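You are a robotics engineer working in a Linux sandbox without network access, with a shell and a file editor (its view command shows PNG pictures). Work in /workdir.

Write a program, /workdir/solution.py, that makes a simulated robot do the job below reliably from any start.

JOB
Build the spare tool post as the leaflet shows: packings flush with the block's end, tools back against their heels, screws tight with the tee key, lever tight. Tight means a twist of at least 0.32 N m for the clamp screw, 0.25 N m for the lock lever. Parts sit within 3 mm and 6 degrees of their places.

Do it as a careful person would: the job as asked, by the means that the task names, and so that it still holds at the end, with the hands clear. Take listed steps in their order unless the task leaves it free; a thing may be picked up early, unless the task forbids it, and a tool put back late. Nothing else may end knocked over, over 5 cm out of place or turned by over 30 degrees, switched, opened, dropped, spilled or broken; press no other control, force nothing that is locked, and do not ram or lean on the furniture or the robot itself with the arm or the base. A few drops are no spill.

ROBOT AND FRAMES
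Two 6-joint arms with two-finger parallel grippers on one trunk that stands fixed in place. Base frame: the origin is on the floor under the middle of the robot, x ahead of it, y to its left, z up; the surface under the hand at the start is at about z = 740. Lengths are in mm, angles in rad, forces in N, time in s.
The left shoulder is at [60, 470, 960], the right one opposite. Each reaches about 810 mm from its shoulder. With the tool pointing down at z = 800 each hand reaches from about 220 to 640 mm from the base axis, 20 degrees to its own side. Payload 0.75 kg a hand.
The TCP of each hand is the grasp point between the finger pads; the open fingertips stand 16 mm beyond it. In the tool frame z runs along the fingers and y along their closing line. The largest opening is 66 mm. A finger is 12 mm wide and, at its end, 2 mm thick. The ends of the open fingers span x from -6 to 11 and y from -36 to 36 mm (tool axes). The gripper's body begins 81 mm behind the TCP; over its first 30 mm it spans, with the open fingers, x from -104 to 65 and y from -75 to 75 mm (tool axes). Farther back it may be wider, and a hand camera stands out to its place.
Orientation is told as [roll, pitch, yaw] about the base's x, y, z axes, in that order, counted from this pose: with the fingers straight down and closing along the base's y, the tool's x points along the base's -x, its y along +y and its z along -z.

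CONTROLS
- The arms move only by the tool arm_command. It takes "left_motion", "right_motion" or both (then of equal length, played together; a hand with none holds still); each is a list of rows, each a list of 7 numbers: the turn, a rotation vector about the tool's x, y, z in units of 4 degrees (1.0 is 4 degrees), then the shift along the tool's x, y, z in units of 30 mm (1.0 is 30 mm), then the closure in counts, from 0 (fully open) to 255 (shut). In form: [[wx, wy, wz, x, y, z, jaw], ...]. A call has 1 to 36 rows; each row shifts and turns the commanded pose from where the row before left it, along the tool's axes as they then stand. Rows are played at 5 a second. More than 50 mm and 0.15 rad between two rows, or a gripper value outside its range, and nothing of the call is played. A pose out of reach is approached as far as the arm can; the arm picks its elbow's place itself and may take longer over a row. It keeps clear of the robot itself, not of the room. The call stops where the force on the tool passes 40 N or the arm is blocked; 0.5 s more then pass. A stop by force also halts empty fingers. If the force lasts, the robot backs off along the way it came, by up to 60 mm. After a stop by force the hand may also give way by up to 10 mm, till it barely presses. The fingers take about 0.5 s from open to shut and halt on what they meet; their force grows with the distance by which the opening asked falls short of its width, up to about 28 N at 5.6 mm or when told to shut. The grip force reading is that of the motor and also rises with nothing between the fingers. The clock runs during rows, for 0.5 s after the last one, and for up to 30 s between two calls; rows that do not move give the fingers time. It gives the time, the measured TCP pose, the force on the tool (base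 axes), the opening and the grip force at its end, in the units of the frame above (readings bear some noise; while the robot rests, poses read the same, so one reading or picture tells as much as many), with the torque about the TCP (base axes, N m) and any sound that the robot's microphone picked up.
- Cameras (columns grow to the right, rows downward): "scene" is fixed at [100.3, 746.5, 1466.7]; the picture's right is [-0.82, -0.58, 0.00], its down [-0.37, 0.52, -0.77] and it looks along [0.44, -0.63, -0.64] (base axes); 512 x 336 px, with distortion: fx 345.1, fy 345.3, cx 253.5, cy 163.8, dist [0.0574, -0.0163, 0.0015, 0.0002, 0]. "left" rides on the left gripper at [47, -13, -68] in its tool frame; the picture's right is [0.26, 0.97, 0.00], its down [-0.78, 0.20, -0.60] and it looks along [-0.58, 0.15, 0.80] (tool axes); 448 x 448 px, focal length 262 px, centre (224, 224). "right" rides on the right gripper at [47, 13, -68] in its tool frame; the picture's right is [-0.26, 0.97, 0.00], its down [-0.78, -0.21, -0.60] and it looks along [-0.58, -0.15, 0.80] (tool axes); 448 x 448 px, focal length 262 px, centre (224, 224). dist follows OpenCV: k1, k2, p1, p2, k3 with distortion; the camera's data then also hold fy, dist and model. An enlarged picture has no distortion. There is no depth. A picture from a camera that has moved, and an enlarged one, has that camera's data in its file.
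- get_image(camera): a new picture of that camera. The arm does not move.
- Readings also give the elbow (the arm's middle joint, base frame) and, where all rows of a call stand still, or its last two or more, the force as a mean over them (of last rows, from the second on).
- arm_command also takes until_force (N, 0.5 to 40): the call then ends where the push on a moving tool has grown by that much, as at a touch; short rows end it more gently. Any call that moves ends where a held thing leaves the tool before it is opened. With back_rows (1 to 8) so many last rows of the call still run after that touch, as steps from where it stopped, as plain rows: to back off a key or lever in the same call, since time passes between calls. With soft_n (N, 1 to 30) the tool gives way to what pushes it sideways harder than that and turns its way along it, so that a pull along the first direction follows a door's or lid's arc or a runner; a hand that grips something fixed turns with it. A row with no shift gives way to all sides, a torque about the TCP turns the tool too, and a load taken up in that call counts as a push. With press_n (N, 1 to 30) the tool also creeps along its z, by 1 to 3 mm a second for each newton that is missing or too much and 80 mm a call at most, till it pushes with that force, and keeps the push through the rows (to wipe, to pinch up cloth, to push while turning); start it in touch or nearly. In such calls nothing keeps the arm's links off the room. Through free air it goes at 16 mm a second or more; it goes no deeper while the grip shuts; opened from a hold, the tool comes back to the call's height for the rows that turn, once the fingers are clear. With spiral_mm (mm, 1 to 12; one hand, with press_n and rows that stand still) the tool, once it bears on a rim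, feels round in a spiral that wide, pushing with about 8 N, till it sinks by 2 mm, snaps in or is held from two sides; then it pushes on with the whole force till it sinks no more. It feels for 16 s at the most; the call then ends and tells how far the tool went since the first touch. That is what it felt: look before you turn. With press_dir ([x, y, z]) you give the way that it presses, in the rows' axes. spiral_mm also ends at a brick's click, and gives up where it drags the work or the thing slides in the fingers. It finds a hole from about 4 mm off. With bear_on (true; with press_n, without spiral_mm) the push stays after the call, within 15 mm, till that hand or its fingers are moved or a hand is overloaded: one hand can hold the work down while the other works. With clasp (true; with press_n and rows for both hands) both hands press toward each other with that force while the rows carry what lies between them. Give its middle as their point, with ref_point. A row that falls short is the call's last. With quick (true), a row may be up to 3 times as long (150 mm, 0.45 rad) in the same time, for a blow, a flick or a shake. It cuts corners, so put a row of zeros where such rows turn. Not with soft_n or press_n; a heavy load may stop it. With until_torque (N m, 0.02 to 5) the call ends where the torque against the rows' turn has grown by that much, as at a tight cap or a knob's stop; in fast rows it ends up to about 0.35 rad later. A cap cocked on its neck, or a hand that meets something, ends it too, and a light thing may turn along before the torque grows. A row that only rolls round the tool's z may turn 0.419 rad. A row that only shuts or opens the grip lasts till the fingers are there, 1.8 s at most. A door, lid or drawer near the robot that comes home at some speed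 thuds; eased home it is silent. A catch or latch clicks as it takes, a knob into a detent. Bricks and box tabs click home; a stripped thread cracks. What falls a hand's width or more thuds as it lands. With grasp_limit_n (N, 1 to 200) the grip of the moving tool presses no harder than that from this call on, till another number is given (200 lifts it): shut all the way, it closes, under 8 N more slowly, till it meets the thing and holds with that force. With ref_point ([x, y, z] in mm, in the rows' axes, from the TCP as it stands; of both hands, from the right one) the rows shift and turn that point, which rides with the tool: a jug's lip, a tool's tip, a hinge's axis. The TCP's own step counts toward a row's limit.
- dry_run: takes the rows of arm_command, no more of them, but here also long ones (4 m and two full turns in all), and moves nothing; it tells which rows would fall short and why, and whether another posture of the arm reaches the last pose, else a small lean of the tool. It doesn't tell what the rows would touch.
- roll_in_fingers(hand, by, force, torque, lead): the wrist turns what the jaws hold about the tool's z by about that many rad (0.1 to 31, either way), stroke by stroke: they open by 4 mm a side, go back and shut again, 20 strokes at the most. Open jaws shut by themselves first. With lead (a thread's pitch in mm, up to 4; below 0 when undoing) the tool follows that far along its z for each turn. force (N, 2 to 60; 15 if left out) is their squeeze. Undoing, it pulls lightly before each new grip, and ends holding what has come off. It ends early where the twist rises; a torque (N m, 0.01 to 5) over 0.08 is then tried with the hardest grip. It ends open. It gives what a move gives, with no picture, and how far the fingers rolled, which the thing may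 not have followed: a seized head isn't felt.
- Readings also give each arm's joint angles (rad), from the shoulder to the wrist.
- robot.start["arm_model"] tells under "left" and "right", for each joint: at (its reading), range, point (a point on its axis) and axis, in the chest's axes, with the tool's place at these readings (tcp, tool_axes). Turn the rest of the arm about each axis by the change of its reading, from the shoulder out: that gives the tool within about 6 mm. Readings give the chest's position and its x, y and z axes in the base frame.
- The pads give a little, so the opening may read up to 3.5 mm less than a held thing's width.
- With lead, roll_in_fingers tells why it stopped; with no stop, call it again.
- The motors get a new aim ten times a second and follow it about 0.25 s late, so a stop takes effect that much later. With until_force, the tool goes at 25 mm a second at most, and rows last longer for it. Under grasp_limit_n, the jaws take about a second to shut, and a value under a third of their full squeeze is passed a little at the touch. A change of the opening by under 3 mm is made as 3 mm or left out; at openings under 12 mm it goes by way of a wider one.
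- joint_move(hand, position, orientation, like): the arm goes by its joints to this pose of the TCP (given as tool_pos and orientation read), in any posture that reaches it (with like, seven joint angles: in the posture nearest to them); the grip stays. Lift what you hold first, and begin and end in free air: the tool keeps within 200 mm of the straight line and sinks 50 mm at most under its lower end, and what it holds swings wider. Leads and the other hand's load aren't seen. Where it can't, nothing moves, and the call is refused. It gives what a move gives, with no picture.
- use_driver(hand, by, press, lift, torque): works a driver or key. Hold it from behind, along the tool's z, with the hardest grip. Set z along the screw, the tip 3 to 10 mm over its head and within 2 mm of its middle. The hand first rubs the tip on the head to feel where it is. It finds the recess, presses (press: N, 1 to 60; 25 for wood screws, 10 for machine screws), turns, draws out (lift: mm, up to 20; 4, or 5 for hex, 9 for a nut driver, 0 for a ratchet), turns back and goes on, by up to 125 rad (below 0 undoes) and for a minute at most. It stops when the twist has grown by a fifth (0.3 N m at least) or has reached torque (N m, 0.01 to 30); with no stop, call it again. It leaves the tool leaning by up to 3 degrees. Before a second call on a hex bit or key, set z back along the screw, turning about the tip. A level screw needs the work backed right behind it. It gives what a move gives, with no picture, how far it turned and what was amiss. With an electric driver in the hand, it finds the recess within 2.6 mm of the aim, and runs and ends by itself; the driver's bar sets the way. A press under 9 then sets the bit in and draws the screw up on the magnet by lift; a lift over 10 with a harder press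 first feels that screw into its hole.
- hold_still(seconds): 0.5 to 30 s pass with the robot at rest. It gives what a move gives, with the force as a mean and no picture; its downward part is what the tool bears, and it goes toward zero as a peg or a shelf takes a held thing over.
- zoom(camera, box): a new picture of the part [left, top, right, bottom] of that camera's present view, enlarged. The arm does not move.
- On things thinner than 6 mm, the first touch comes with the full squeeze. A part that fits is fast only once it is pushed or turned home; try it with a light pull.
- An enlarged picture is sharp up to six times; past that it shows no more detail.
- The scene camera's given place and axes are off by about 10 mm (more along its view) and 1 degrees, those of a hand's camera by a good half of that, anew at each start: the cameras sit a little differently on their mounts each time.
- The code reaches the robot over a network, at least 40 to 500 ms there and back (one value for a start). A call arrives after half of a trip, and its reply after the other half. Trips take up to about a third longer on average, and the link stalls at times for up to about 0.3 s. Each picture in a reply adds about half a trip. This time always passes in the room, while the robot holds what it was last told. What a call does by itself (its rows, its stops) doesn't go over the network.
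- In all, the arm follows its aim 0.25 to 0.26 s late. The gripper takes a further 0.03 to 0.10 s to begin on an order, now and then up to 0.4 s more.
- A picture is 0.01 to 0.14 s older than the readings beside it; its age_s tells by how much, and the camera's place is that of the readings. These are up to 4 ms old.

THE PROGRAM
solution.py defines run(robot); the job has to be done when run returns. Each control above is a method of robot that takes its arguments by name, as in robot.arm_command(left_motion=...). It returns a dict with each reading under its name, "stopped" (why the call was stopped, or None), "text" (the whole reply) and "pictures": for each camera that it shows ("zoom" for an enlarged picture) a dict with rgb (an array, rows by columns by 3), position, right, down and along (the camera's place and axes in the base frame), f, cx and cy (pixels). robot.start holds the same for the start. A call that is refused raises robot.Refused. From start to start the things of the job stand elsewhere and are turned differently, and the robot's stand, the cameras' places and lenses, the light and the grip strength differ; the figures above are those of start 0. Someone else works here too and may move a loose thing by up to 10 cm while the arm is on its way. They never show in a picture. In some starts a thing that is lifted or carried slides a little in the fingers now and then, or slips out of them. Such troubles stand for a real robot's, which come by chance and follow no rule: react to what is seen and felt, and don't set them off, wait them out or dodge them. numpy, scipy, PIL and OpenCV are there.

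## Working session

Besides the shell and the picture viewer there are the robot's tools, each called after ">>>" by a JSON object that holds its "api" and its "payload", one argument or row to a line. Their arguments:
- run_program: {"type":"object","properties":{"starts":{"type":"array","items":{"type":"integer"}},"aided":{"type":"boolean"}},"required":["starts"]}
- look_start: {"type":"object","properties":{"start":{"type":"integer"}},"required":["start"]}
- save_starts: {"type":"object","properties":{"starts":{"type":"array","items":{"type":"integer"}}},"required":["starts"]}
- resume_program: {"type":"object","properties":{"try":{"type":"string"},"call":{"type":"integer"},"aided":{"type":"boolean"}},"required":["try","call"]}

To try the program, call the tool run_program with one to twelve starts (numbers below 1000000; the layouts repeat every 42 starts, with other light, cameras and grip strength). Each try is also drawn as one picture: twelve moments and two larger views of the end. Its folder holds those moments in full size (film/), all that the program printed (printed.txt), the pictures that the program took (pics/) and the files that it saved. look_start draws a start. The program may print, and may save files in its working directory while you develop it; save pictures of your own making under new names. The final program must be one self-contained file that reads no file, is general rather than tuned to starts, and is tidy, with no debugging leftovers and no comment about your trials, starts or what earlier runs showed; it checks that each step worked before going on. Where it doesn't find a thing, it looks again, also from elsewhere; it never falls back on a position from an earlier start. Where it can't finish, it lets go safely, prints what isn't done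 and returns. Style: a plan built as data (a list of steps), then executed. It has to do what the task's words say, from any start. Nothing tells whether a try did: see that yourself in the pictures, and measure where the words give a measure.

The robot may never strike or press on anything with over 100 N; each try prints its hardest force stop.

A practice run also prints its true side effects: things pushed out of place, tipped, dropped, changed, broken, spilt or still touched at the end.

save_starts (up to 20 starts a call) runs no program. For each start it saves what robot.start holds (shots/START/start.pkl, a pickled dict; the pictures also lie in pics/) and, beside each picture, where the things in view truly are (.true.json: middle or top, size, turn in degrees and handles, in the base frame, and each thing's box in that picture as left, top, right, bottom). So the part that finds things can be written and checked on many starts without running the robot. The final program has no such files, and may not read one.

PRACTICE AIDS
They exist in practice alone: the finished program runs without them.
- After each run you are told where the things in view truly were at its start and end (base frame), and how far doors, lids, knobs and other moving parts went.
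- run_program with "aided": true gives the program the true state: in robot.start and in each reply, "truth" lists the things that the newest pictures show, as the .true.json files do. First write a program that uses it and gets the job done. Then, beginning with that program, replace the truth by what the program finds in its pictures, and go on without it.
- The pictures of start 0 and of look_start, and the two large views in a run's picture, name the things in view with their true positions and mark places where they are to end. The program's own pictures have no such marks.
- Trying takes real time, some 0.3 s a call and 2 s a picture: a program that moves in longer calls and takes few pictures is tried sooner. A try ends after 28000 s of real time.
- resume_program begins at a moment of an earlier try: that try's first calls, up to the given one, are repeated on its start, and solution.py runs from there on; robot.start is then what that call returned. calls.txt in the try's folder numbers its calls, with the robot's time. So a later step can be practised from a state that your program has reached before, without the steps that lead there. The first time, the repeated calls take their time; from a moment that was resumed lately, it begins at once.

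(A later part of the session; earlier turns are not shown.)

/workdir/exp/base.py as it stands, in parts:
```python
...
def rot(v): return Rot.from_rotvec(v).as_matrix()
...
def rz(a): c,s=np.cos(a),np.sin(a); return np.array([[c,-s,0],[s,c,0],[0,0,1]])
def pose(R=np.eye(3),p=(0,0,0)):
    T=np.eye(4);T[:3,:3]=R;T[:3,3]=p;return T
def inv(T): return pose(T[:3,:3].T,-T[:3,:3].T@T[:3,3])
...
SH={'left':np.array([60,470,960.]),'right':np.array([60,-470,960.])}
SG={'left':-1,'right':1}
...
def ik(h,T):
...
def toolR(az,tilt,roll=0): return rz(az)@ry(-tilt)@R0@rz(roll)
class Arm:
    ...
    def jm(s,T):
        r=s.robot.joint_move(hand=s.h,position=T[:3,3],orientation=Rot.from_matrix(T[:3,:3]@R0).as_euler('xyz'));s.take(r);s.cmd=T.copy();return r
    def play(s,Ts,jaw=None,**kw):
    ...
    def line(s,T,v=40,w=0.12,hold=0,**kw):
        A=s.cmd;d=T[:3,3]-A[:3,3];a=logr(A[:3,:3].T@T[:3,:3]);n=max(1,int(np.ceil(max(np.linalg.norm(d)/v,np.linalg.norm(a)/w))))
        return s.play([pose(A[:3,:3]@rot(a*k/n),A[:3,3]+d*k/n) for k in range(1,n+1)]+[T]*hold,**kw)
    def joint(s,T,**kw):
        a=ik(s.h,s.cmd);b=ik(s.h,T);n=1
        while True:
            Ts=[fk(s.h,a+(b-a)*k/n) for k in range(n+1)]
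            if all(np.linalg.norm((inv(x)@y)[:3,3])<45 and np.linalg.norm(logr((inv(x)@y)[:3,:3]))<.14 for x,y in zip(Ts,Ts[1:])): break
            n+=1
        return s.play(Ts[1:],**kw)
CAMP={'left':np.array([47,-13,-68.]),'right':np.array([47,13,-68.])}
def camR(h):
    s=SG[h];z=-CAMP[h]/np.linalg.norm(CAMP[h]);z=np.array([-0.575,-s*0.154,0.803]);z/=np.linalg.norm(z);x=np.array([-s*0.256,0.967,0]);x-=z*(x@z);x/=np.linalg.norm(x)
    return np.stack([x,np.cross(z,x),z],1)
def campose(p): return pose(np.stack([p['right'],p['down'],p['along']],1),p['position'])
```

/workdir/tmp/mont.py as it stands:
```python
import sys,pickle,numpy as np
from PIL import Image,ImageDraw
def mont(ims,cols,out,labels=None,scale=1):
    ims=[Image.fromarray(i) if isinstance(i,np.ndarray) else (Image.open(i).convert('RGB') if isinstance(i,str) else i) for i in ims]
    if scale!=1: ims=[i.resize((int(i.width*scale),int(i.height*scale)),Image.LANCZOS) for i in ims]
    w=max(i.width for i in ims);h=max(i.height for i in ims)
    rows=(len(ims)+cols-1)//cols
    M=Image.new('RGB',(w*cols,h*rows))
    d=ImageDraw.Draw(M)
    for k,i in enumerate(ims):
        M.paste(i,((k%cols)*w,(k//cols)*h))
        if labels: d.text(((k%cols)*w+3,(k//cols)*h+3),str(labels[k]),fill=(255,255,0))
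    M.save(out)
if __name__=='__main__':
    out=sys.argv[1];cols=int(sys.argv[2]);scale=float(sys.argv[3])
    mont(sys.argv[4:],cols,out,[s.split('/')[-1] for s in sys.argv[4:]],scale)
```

```bash
cd /workdir; cat >> exp/base.py <<'EOF'
def viewpose(h,P,dist,az,tilt,roll=0,px=(215,160)):
    R=toolR(az,tilt,roll);d=R@camR(h)@np.array([(px[0]-224)/262.3,(px[1]-224)/262.3,1]);d/=np.linalg.norm(d)
    return pose(R,np.array(P)-d*dist-R@CAMP[h])
def azim(h,P): return np.arctan2(P[1]-SH[h][1],P[0]-SH[h][0])
def proj(p,X):
    d=np.asarray(X,float)-p['position'];z=d@p['along']
    return np.stack([p['cx']+p['f']*(d@p['right'])/z,p['cy']+p['f']*(d@p['down'])/z],-1)
LOG=[]
def snap(A,tag,box=None):
    r=A.robot.zoom(camera=A.h,box=[int(v) for v in box]) if box is not None else A.robot.get_image(camera=A.h)
    p=dict(r['pictures']['zoom' if box is not None else A.h]);p.update(tag=tag,h=A.h,T=A.T.copy(),q=A.q.copy(),cmd=A.cmd.copy(),open=A.open,box=box,truth=r.get('truth'))
    LOG.append(p);return p
def save(): pickle.dump(LOG,open('log.pkl','wb'))
EOF
cat > exp/e2.py <<'EOF'
def run(robot):
    L=Arm(robot,'left');R=Arm(robot,'right')
    R.jm(pose(toolR(0,0),(380,-400,1000)))
    def views(A,tag,P,dist,half,vs):
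        for da,t in vs:
            T=viewpose(A.h,P,dist,azim(A.h,P)+da,t)
            if ik(A.h,T) is None or T[2,3]<790: print('skip',tag,da,t,T[:3,3]);continue
            up=pose(A.cmd[:3,:3],[*A.cmd[:2,3],max(A.cmd[2,3],930)])
            if ik(A.h,up) is not None: A.joint(up)
            up=pose(T[:3,:3],[*T[:2,3],max(T[2,3],930)])
            if ik(A.h,up) is not None: A.joint(up)
            A.joint(T,)
            A.play([T]*2)
            snap(A,tag,[215-half,160-half,215+half,160+half])
    V=[(0,0),(0.9,0.3),(-0.9,0.3),(0,-.4)]
    views(L,'block',(529,233,761),190,75,V)
    views(L,'ring',(723,318,744),190,70,V)
    views(L,'pack',(402,303,748),190,80,V)
    views(L,'tool',(540,388,746),190,90,V)
    views(L,'rest',(450,360,747),190,90,V[:3])
    views(L,'sleeve',(442,23,764),190,70,[(0,0),(0,-.4)])
    views(L,'slide',(565,10,800),260,140,V)
    L.jm(pose(toolR(0,0),(380,400,1000)))
    views(R,'slide',(565,0,800),260,140,V)
    views(R,'screw',(367,-268,745),170,60,V)
    views(R,'collar',(542,-382,754),190,60,[(0,0),(0,-.4)])
    views(R,'sblock',(450,-280,751),220,120,[(0,0),(0,-.4)])
    views(R,'lever',(650,-264,751),220,80,V)
    views(R,'washer',(659,-107,762),220,60,[(0,0),(0,.3),(-.6,0)])
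    views(R,'key',(690,-380,800),260,110,V[:3])
    save()
EOF
cat exp/base.py exp/e2.py > solution.py
```

```text
(no output)
```

>>> {"api": "run_program", "payload": {
  "starts": [0],
  "aided": true
}}

```text
start 0: the program ran to its end; ended at 201 s after 143 calls; force stops 0; side effects: none; picture: runs/009_start0/film.png
truly, at the start (base frame, mm): bronze pivot sleeve middle [442.0, 23.0, 764.0], turned 88.0 degrees; seating ring middle [723.0, 318.0, 744.0], turned 32.0 degrees; slotted tool block middle [529.0, 233.0, 761.0], turned 90.0 degrees; heeled packing middle [431.0, 447.0, 748.0], turned -113.0 degrees; green lathe tool middle [679.0, 426.0, 746.0], turned -100.0 degrees; heeled packing middle [402.0, 303.0, 748.0], turned 177.0 degrees; green lathe tool middle [540.0, 388.0, 746.0], turned -107.0 degrees; tall post collar middle [542.0, -382.0, 754.0], turned 34.0 degrees; brass thrust washer middle [659.0, -107.0, 762.0], turned -126.0 degrees; clamp screw middle [412.0, -49.0, 745.0], turned -64.0 degrees; clamp screw middle [546.0, -171.0, 745.0], turned -115.0 degrees; clamp screw middle [367.0, -268.0, 745.0], turned 87.0 degrees; clamp screw middle [370.0, -354.0, 745.0], turned 96.0 degrees; lock lever middle [650.0, -264.0, 751.0], turned -16.0 degrees; screw block middle [450.0, -280.0, 751.0], turned -90.0 degrees; washer peg middle [659.0, -107.0, 752.0], turned -126.0 degrees
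truly, at the end (base frame, mm): bronze pivot sleeve middle [442.0, 23.0, 764.0], turned 88.0 degrees; seating ring middle [723.0, 318.0, 744.0], turned 32.0 degrees; slotted tool block middle [529.0, 233.0, 761.0], turned 90.0 degrees; heeled packing middle [431.0, 447.0, 748.0], turned -113.0 degrees; green lathe tool middle [679.0, 426.0, 746.0], turned -100.0 degrees; heeled packing middle [402.0, 303.0, 748.0], turned 177.0 degrees; green lathe tool middle [540.0, 388.0, 746.0], turned -107.0 degrees; tall post collar middle [542.0, -382.0, 754.0], turned 34.0 degrees; clamp screw middle [412.0, -49.0, 745.0], turned -64.0 degrees; red tee key middle [690.0, -361.0, 799.0], turned -66.0 degrees; key block middle [690.0, -361.0, 757.0], turned -66.0 degrees; packing rest middle [450.0, 360.0, 747.0], turned -90.0 degrees; screw block middle [450.0, -280.0, 751.0], turned -90.0 degrees; washer peg middle [659.0, -107.0, 752.0], turned -126.0 degrees; tool post leaflet middle [870.0, -11.0, 873.0], turned -92.0 degrees
skip block 0 -0.4 [544.97 224.87 869.61]
skip ring 0 0 [697.85 323.71 851.02]
skip ring 0.9 0.3 [679.09 282.82 838.62]
skip ring -0.9 0.3 [698.71 368.75 838.62]
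skip ring 0 -0.4 [740.45 313.95 852.61]
skip sleeve 0 -0.4 [453.6    9.35 872.61]
skip slide 0 0 [522.83  41.84 971.5 ]
skip slide 0.9 0.3 [466.15 -11.   948.29]
skip slide -0.9 0.3 [567.01 111.04 948.29]
skip slide 0 -0.4 [575.28  -5.93 978.45]
skip slide 0 0 [515.03 -17.   971.47]
skip slide 0.9 0.3 [551.07 -98.08 949.58]
skip slide -0.9 0.3 [472.65  35.85 949.58]
skip slide 0 -0.4 [566.69  31.08 976.69]
skip lever 0 -0.4 [ 664.98 -241.53  888.06]
skip washer 0 0 [ 621.9  -110.45  896.63]
skip washer -0.6 0 [626.43 -88.9  896.63]
skip key 0 0 [ 639.27 -365.43  971.47]
```

```bash
cd /workdir; ls runs/009_start0; cat > tmp/sl.py <<'EOF'
import sys,pickle;sys.path.insert(0,'tmp')
from mont import *
L=pickle.load(open(sys.argv[1],'rb'));tags=sys.argv[4:]
S=[(i,p) for i,p in enumerate(L) if p['tag'] in tags or str(i) in tags or not tags]
mont([np.ascontiguousarray(p['rgb'][::-1,::-1]) for i,p in S],int(sys.argv[2]),'tmp/m.png',[f"{i} {p['tag']}" for i,p in S],float(sys.argv[3]))
EOF
python3 tmp/sl.py runs/009_start0/log.pkl 4 0.85 block ring pack tool
```

```text
calls.txt
film
film.png
log.pkl
pics
printed.txt
solution.py
```

View /workdir/tmp/m.png

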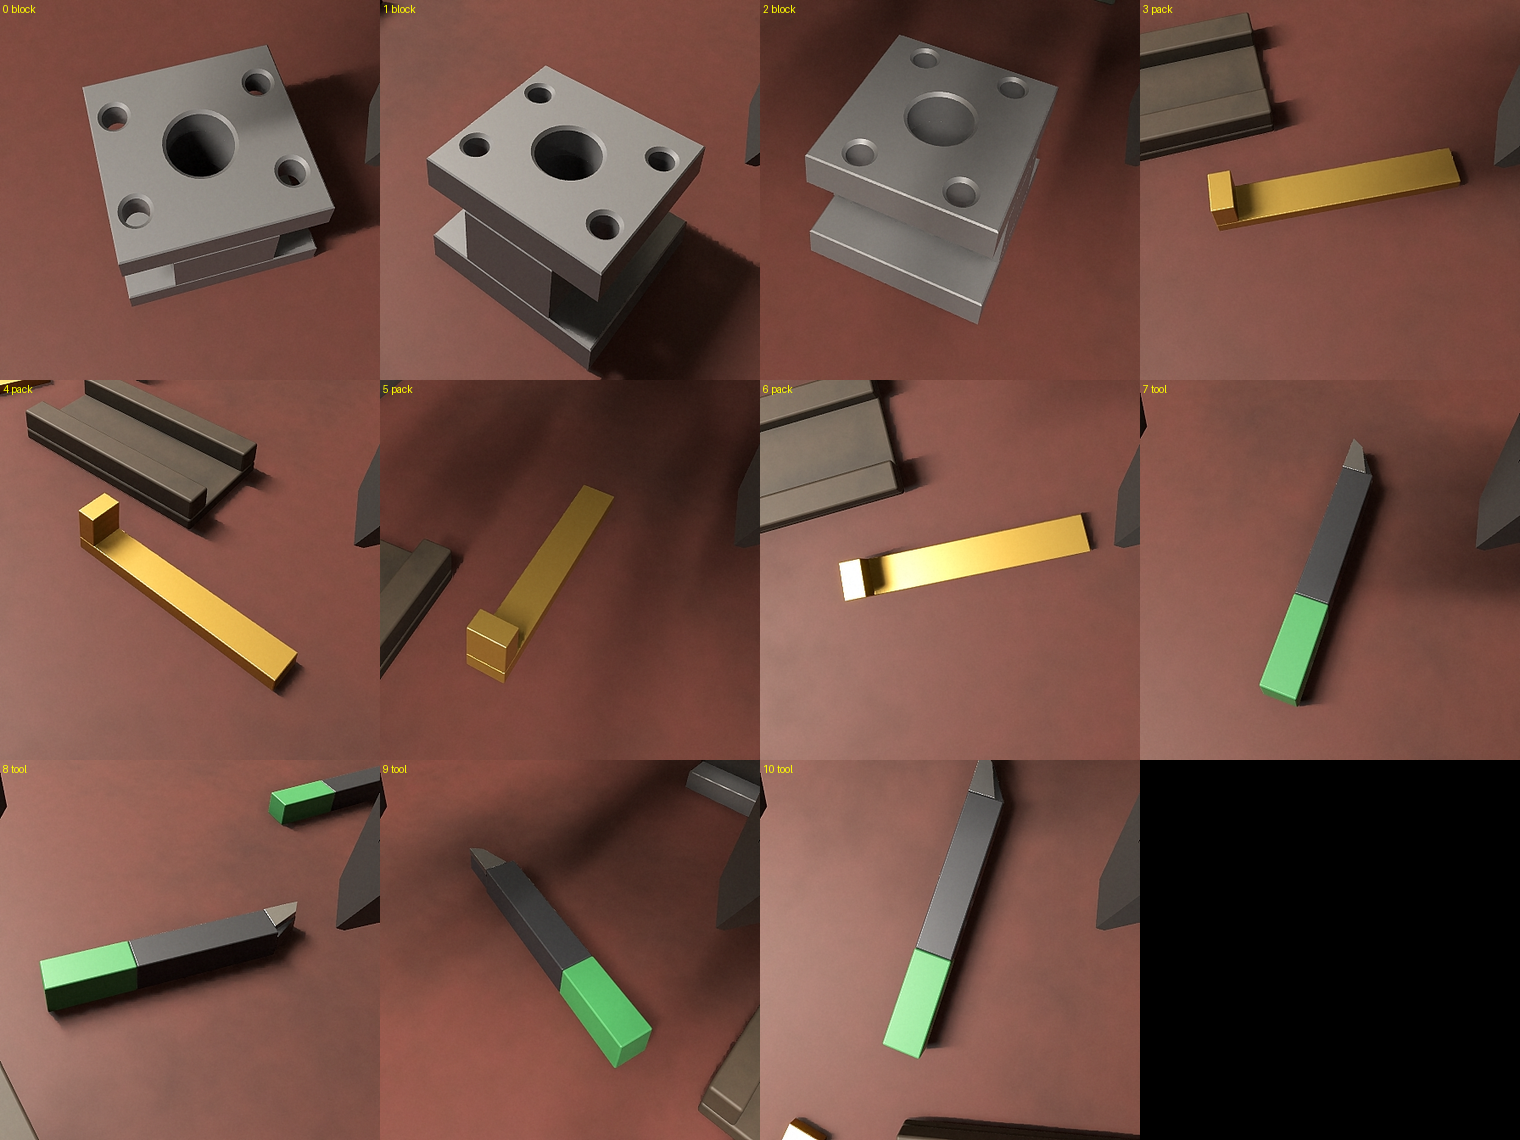

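```bash
cd /workdir; python3 tmp/sl.py runs/009_start0/log.pkl 5 0.7 sleeve screw collar sblock lever washer key rest
```

```text
(no output)
```

View /workdir/tmp/m.png

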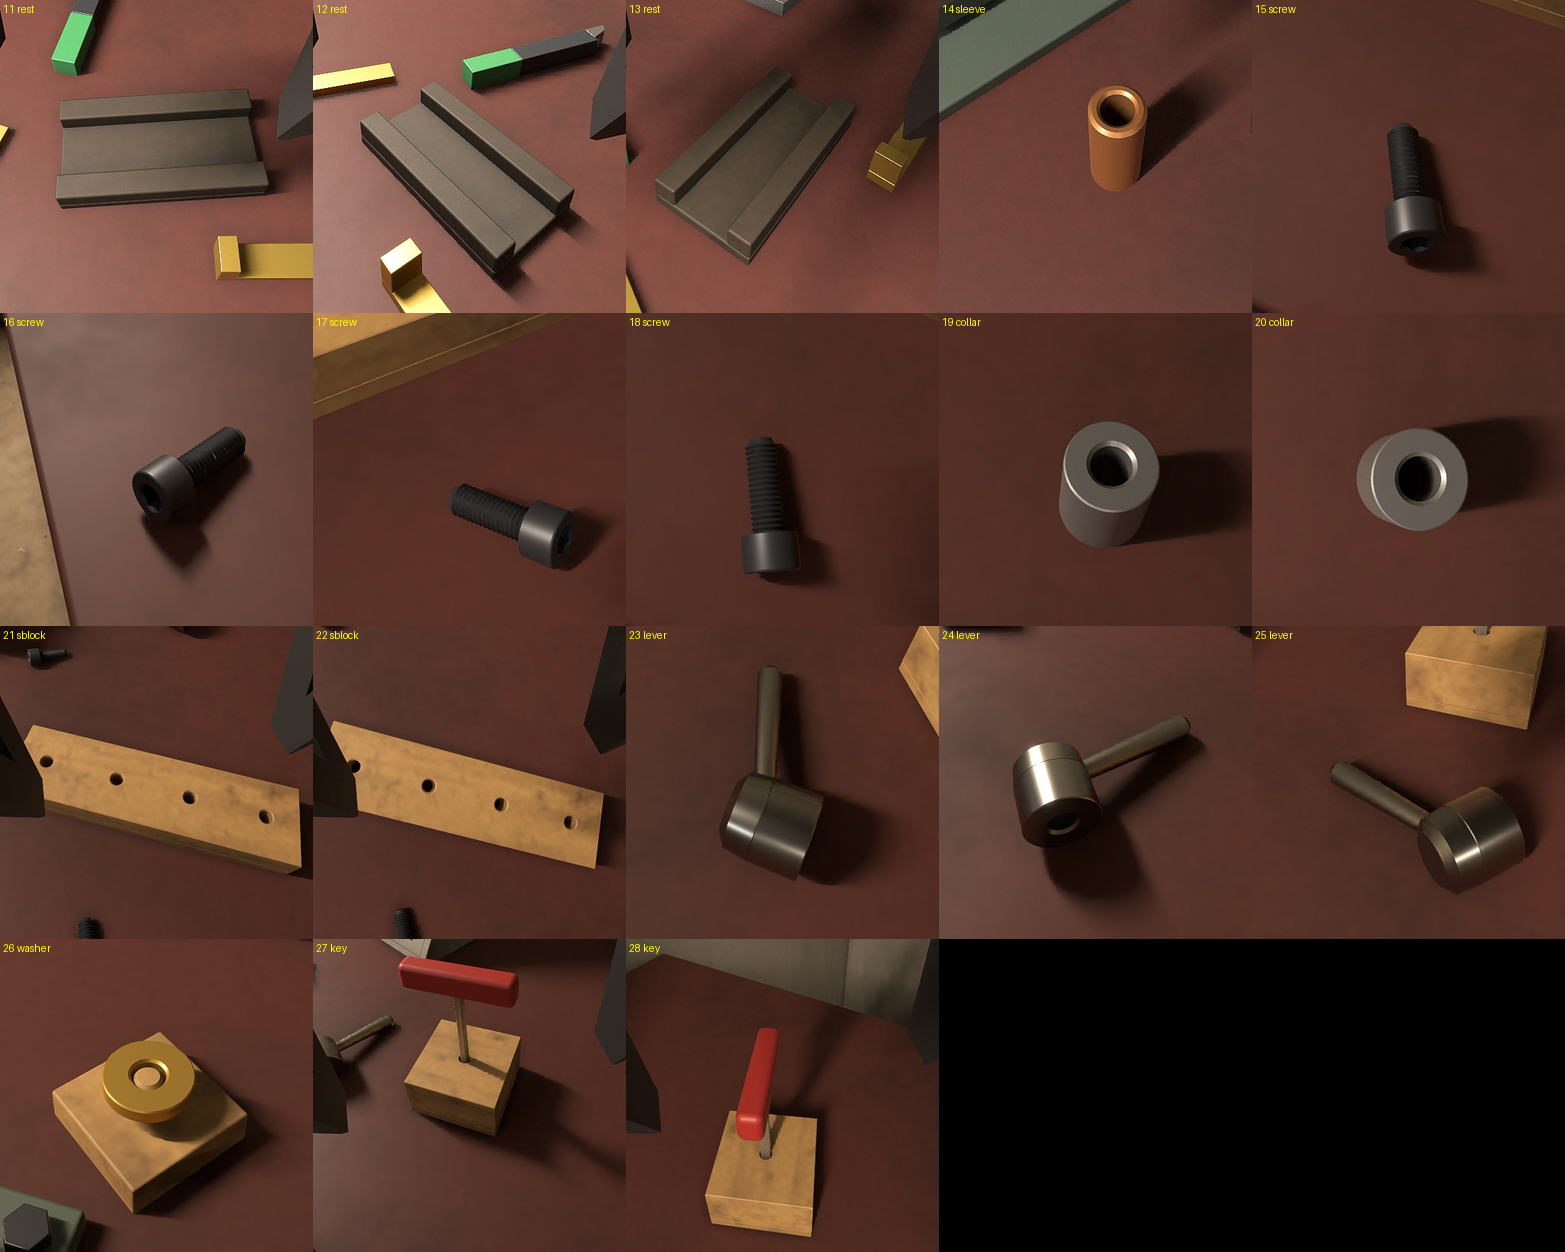

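```bash
cd /workdir; cat > exp/e3.py <<'EOF'
def run(robot):
    L=Arm(robot,'left');R=Arm(robot,'right')
    L.jm(pose(toolR(0,0),(380,400,1000)))
    R.jm(pose(toolR(0,0),(380,-400,1000)))
    R.jm(pose(toolR(0.5,1.0),(480,-60,1080)))
    for j in (0,128,200,255):
        R.play([R.cmd]*4,jaw=j);print(j,R.open,R.gf)
        snap(R,'own');snap(R,'own',[100,110,340,290])
    R.play([R.cmd]*4,jaw=0)
    R.jm(pose(toolR(0.5,0),(400,-60,960)))
    for az,t,d in ((-1.3,.8,300),(-.8,.9,280),(-1.9,.8,280)):
        T=viewpose('left',R.T[:3,3]+[0,0,50],d,az,t)
        if ik('left',T) is None: print('skip',T);continue
        L.jm(T)
        for ro,j in ((0,0),(0,255),(1.57,0)):
            R.line(pose(toolR(0.5,0,ro),(400,-60,960)),jaw=j,hold=3)
            p=snap(L,'other',[105,50,325,270]);p['T2']=R.T.copy();p['open2']=R.open
    R.jm(pose(toolR(0,0),(380,-400,1000)))
    for az,t in ((0,.5),(.6,.7)):
        P=(723,318,744);T=viewpose('left',P,190,azim('left',P)+az,t)
        if ik('left',T) is not None: L.jm(T);snap(L,'ring',[145,90,285,230])
    rng=np.random.default_rng(0)
    for A in (L,R):
        n=0
        while n<16:
            P=(565,0,800);T=viewpose(A.h,P,rng.uniform(230,380),azim(A.h,P)+rng.uniform(-1.3,1.3),rng.uniform(-.2,.7),rng.uniform(-.6,.6),px=(215,140))
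            if ik(A.h,T) is None or T[2,3]<930: continue
            A.joint(T);A.play([T]);n+=1
            snap(A,'slide',[75,0,355,280])
        A.jm(pose(toolR(0,0),(380,-400*SG[A.h],1000)))
    save()
EOF
cat exp/base.py exp/e3.py > solution.py
```

```text
(no output)
```

>>> {"api": "run_program", "payload": {
  "starts": [0],
  "aided": true
}}

```text
start 0: the program ran to its end; ended at 195 s after 141 calls; force stops 0; side effects: none; picture: runs/010_start0/film.png
truly, at the start (base frame, mm): bronze pivot sleeve middle [442.0, 23.0, 764.0], turned 88.0 degrees; seating ring middle [723.0, 318.0, 744.0], turned 32.0 degrees; slotted tool block middle [529.0, 233.0, 761.0], turned 90.0 degrees; heeled packing middle [431.0, 447.0, 748.0], turned -113.0 degrees; green lathe tool middle [679.0, 426.0, 746.0], turned -100.0 degrees; heeled packing middle [402.0, 303.0, 748.0], turned 177.0 degrees; green lathe tool middle [540.0, 388.0, 746.0], turned -107.0 degrees; tall post collar middle [542.0, -382.0, 754.0], turned 34.0 degrees; brass thrust washer middle [659.0, -107.0, 762.0], turned -126.0 degrees; clamp screw middle [412.0, -49.0, 745.0], turned -64.0 degrees; clamp screw middle [546.0, -171.0, 745.0], turned -115.0 degrees; clamp screw middle [367.0, -268.0, 745.0], turned 87.0 degrees; clamp screw middle [370.0, -354.0, 745.0], turned 96.0 degrees; lock lever middle [650.0, -264.0, 751.0], turned -16.0 degrees; screw block middle [450.0, -280.0, 751.0], turned -90.0 degrees; washer peg middle [659.0, -107.0, 752.0], turned -126.0 degrees
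truly, at the end (base frame, mm): bronze pivot sleeve middle [442.0, 23.0, 764.0], turned 88.0 degrees; seating ring middle [723.0, 318.0, 744.0], turned 32.0 degrees; slotted tool block middle [529.0, 233.0, 761.0], turned 90.0 degrees; heeled packing middle [431.0, 447.0, 748.0], turned -113.0 degrees; green lathe tool middle [679.0, 426.0, 746.0], turned -100.0 degrees; heeled packing middle [402.0, 303.0, 748.0], turned 177.0 degrees; green lathe tool middle [540.0, 388.0, 746.0], turned -107.0 degrees; tall post collar middle [542.0, -382.0, 754.0], turned 34.0 degrees; brass thrust washer middle [659.0, -107.0, 762.0], turned -126.0 degrees; clamp screw middle [412.0, -49.0, 745.0], turned -64.0 degrees; clamp screw middle [546.0, -171.0, 745.0], turned -115.0 degrees; clamp screw middle [367.0, -268.0, 745.0], turned 87.0 degrees; clamp screw middle [370.0, -354.0, 745.0], turned 96.0 degrees; packing rest middle [450.0, 360.0, 747.0], turned -90.0 degrees; screw block middle [450.0, -280.0, 751.0], turned -90.0 degrees; red tee key middle [690.0, -361.0, 799.0], turned -66.0 degrees
0 65.9 0.2
128 33.1 0.1
200 14.1 0.1
255 0.0 21.9
```

```bash
cd /workdir; python3 tmp/sl.py runs/010_start0/log.pkl 4 0.85 own other ring
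```

```text
(no output)
```

View /workdir/tmp/m.png

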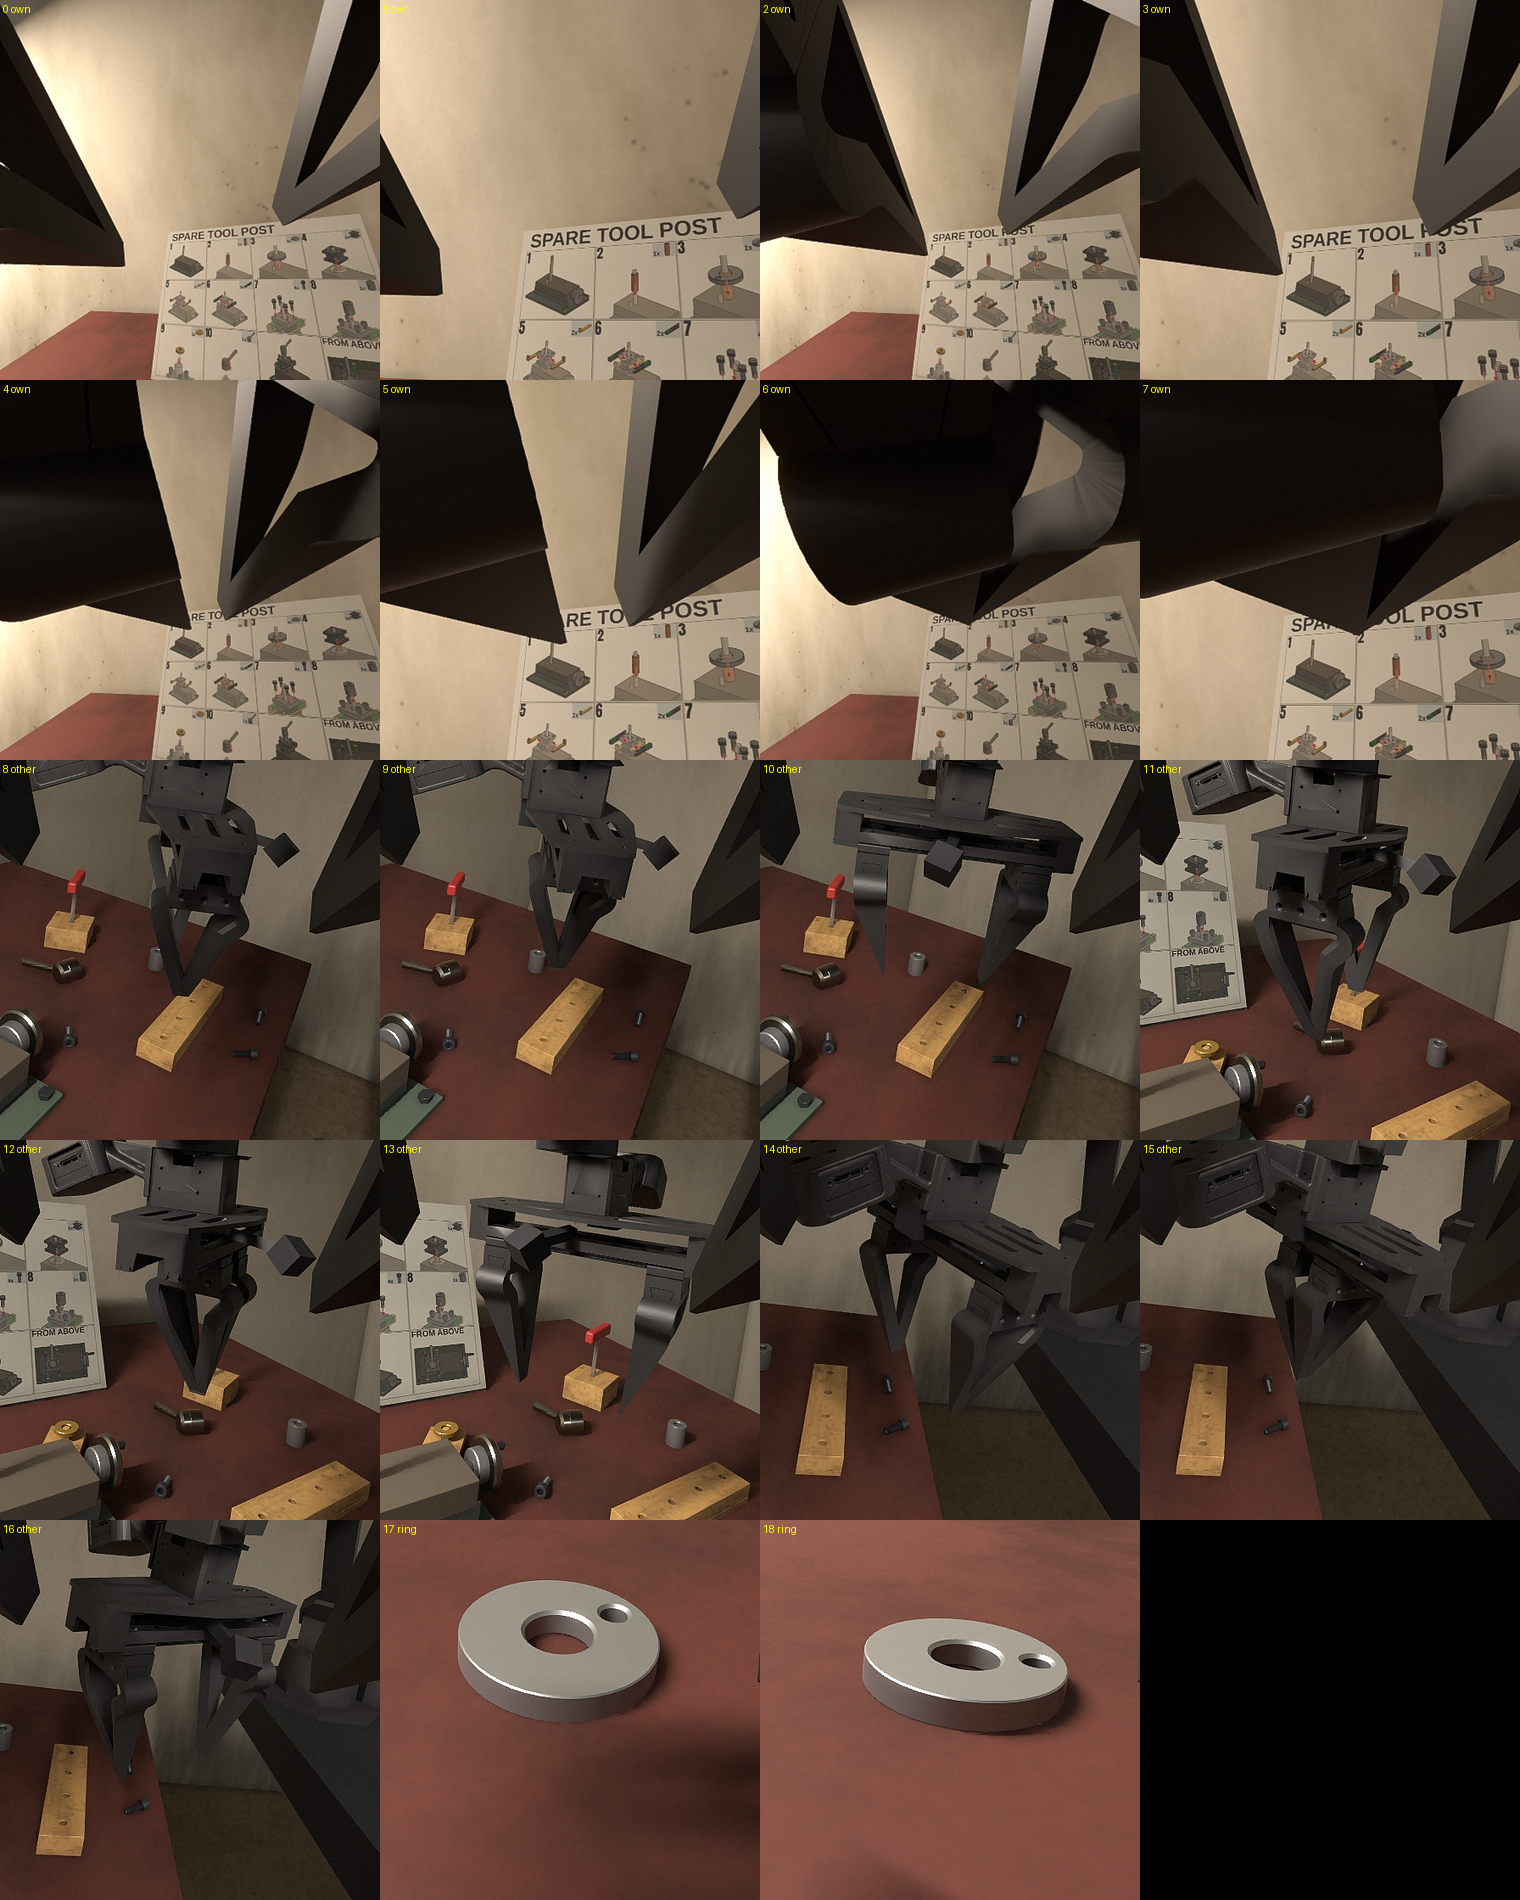

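```bash
cd /workdir; python3 - <<'EOF'
import sys,pickle;sys.path.insert(0,'tmp')
from mont import *
L=pickle.load(open('runs/010_start0/log.pkl','rb'))
S=[(i,p) for i,p in enumerate(L) if p['tag']=='slide']
mont([p['rgb'] for i,p in S],8,'tmp/m.png',[i for i,p in S],0.42)
EOF
```

```text
(no output)
```

View /workdir/tmp/m.png

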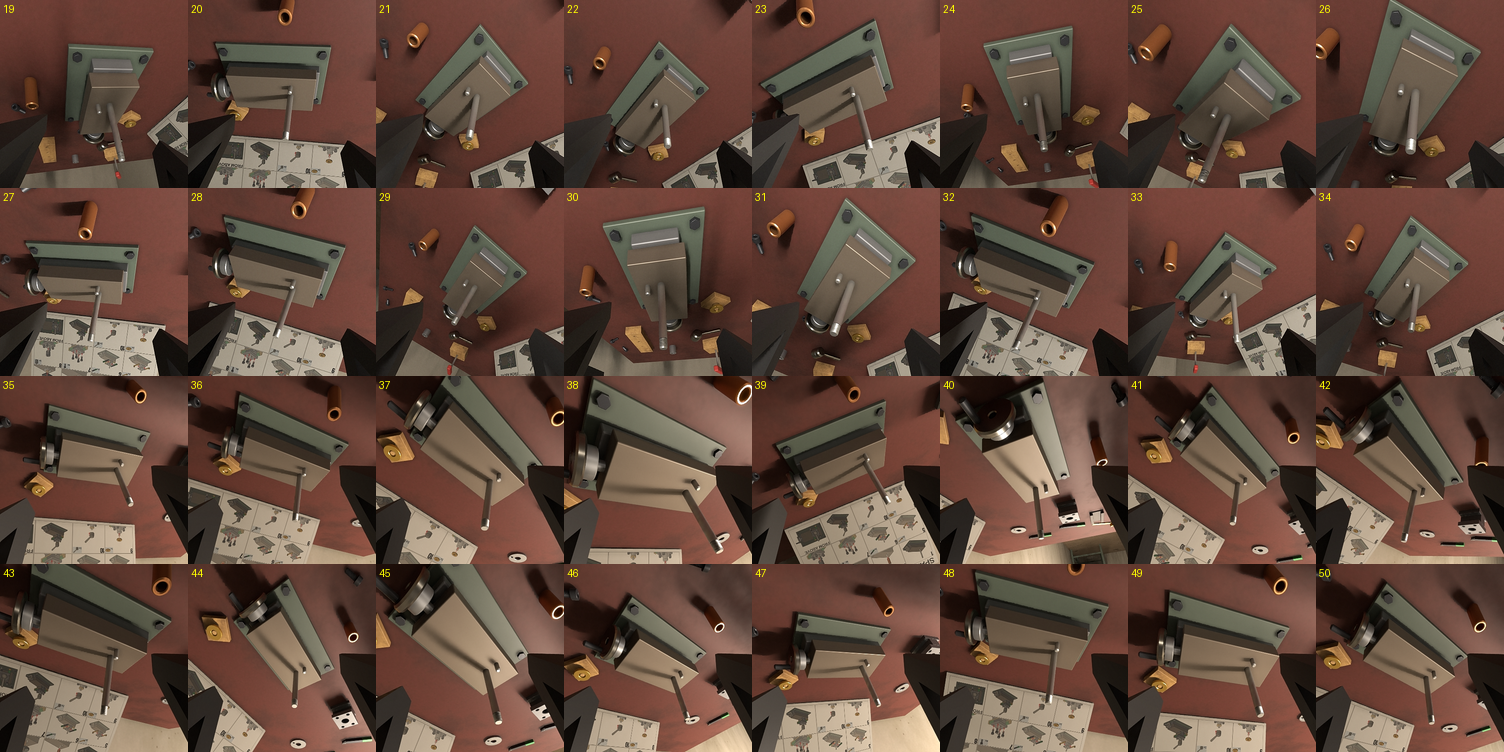

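```bash
cd /workdir; python3 - <<'EOF'
import sys,pickle;sys.path.insert(0,'tmp')
from mont import *
L=pickle.load(open('runs/010_start0/log.pkl','rb'))
I=[26,23,38,45]
ims=[]
for i in I:
    im=Image.fromarray(L[i]['rgb']).resize((896,896),Image.BICUBIC)
    im=im.point(lambda v:int(255*(v/255)**.7))
    ims.append(im)
mont(ims,2,'tmp/m.png',I,1)
EOF
```

```text
(no output)
```

View /workdir/tmp/m.png

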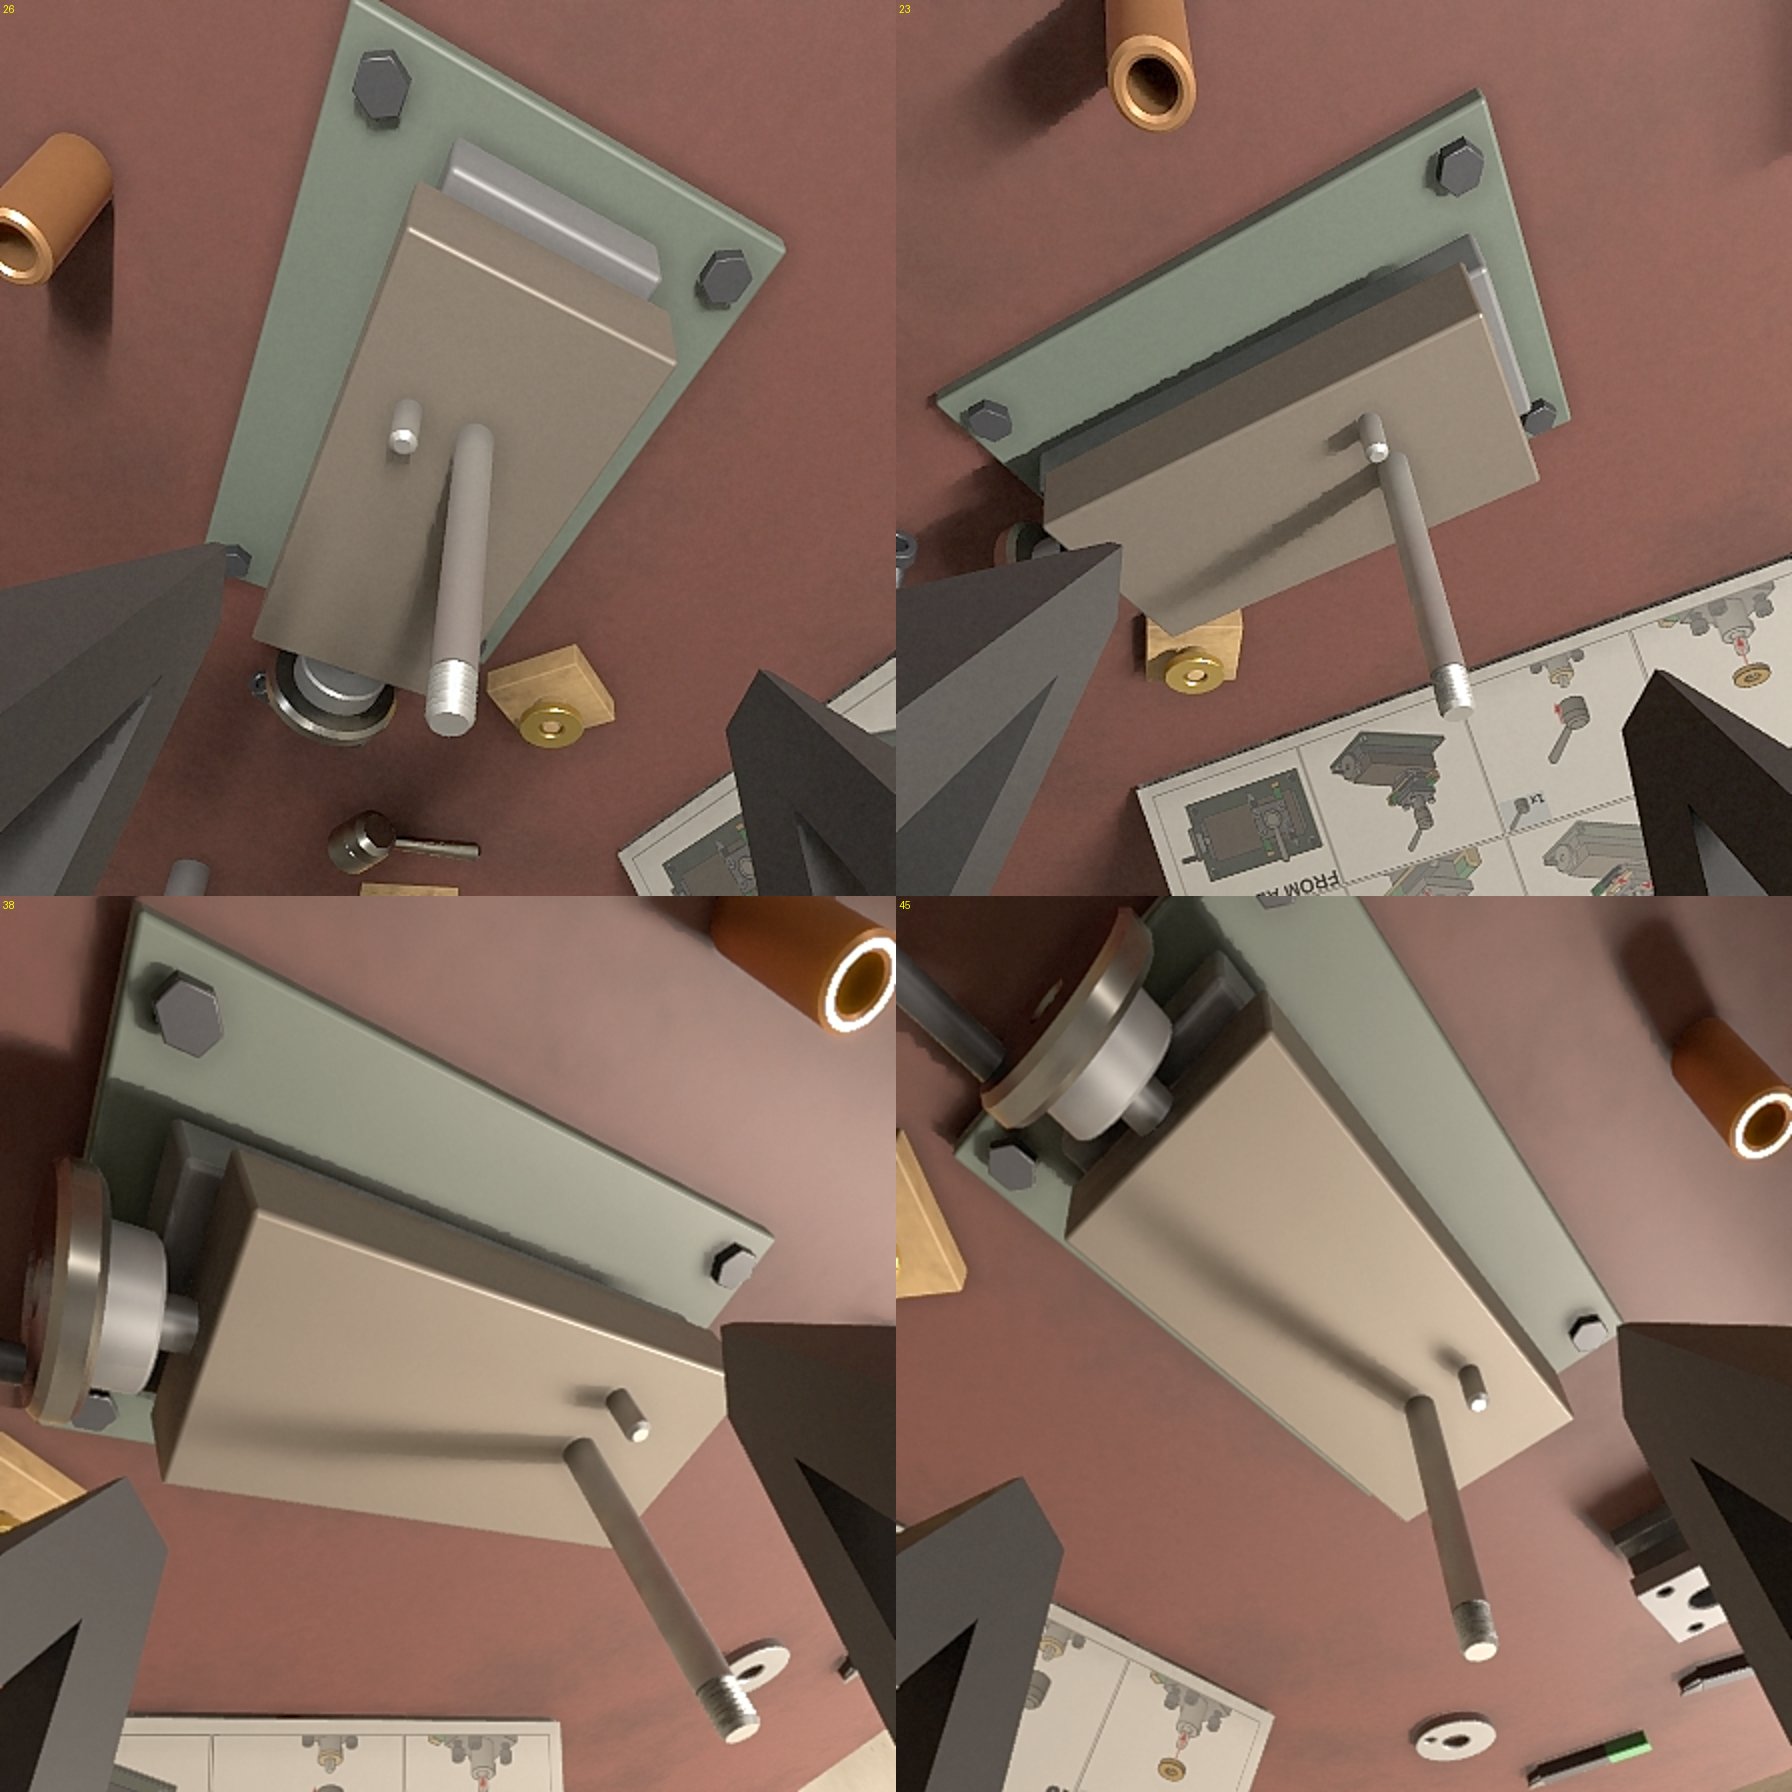

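```bash
cd /workdir; cat > tmp/ba1.py <<'EOF'
import sys;sys.path.insert(0,'exp')
from base import *
from scipy.optimize import least_squares
L=pickle.load(open('runs/010_start0/log.pkl','rb'))
obs={26:dict(P_pp=(784,246),T_mp=(409,228),T_pp=(675,362),T_mm=(253,636),B_mp=(416,184),B_pp=(670,314),stud=(451,718),pin=(403,442),b_mp=(382,88),b_pp=(727,280),L_mp=(453,165),L_pp=(660,279),washer=(552,726)),
23:dict(P_mp=(1481,93),P_mm=(936,403),P_pp=(1570,418),T_mp=(1480,314),T_pp=(1539,479),T_pm=(1170,635),T_mm=(1044,526),B_mp=(1461,264),B_mm=(1045,473),stud=(1458,712),pin=(1378,453),b_mp=(1461,174),b_mm=(990,424),sleeve=(1152,83),washer=(1195,676)),
38:dict(P_mm=(140,910),P_mp=(773,1240),T_mm=(256,1212),T_pm=(163,1482),B_mm=(233,1150),stud=(742,1732),pin=(641,1432),b_mm=(190,1021),b_mp=(737,1268),L_mm=(186,1158),sleeve=(860,985),ring=(757,1660)),
45:dict(T_mm=(1271,1036),T_pm=(1066,1238),T_pp=(1408,1520),T_mp=(1573,1417),P_pm=(955,1156),stud=(1482,1651),pin=(1479,1405),b_pm=(1010,1168),b_mp=(1589,1335),sleeve=(1762,1126),ring=(1456,1740))}
d0=dict(sx=565,sy=30,sz=795,yaw=0,Pw=60,Pp=70,Pm=-120,Pz=-48,Tw=35,Tp=40,Tm=-100,Bz=-25,Lw=28,Lp=50,Lm=-110,Lz=-25,bw=48,bp=58,bm=-108,bz=-42,stud=95,pinx=-19,piny=0,pinz=14)
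K=list(d0)
def pt(n,d):
    W=dict(sleeve=(442,23,788),washer=(659,-107,765),ring=(723,318,748))
    if n in W: return np.array(W[n],float)
    if n=='stud': p=(0,0,d['stud'])
    elif n=='pin': p=(d['pinx'],d['piny'],d['pinz'])
    else:
        k=n[0];kk='T' if k=='B' else k
        p=((1 if n[2]=='p' else -1)*d[kk+'w'],d[kk+n[3]],0 if k=='T' else d[k+'z'])
    return rz(d['yaw'])@np.array(p)+[d['sx'],d['sy'],d['sz']]
def res(x):
    d=dict(zip(K,x));r=[]
    for j,(i,o) in enumerate(obs.items()):
        p=L[i];C=campose(p);e=x[len(K)+6*j:][:6];C=pose(rot(e[:3])@C[:3,:3],C[:3,3]+e[3:])
        for n,uv in o.items():
            X=(inv(C)@[*pt(n,d),1])[:3];uv=np.array(uv)%896/2
            r+=list(np.array([p['cx'],p['cy']])+p['f']*X[:2]/X[2]-uv)
    return r
s=least_squares(res,np.r_[[d0[k] for k in K],np.zeros(24)],loss='soft_l1')
print({k:round(float(v),2) for k,v in zip(K,s.x)});print(s.x[len(K):].reshape(4,6)*[57,57,57,1,1,1]);print(np.std(s.fun),np.abs(s.fun).max())
EOF
python3 tmp/ba1.py
```

```text
{'sx': 560.0, 'sy': 29.75, 'sz': 794.32, 'yaw': -0.01, 'Pw': 61.8, 'Pp': 61.81, 'Pm': -129.99, 'Pz': -47.36, 'Tw': 35.41, 'Tp': 41.04, 'Tm': -108.08, 'Bz': -24.16, 'Lw': 29.47, 'Lp': 46.97, 'Lm': -115.95, 'Lz': -26.97, 'bw': 50.1, 'bp': 49.9, 'bm': -118.82, 'bz': -40.15, 'stud': 96.48, 'pinx': -19.21, 'piny': 0.05, 'pinz': 15.61}
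[[ 2.62 -0.31 -1.6  -3.35  9.61  3.48]
 [ 3.02 -0.5  -1.17 -5.16  5.41  2.43]
 [-2.66 -1.86  1.41 -2.83  6.51  0.86]
 [-2.78 -1.27  0.82 -1.93  6.81  3.17]]
0.7317406423356195 3.013724895603673
```

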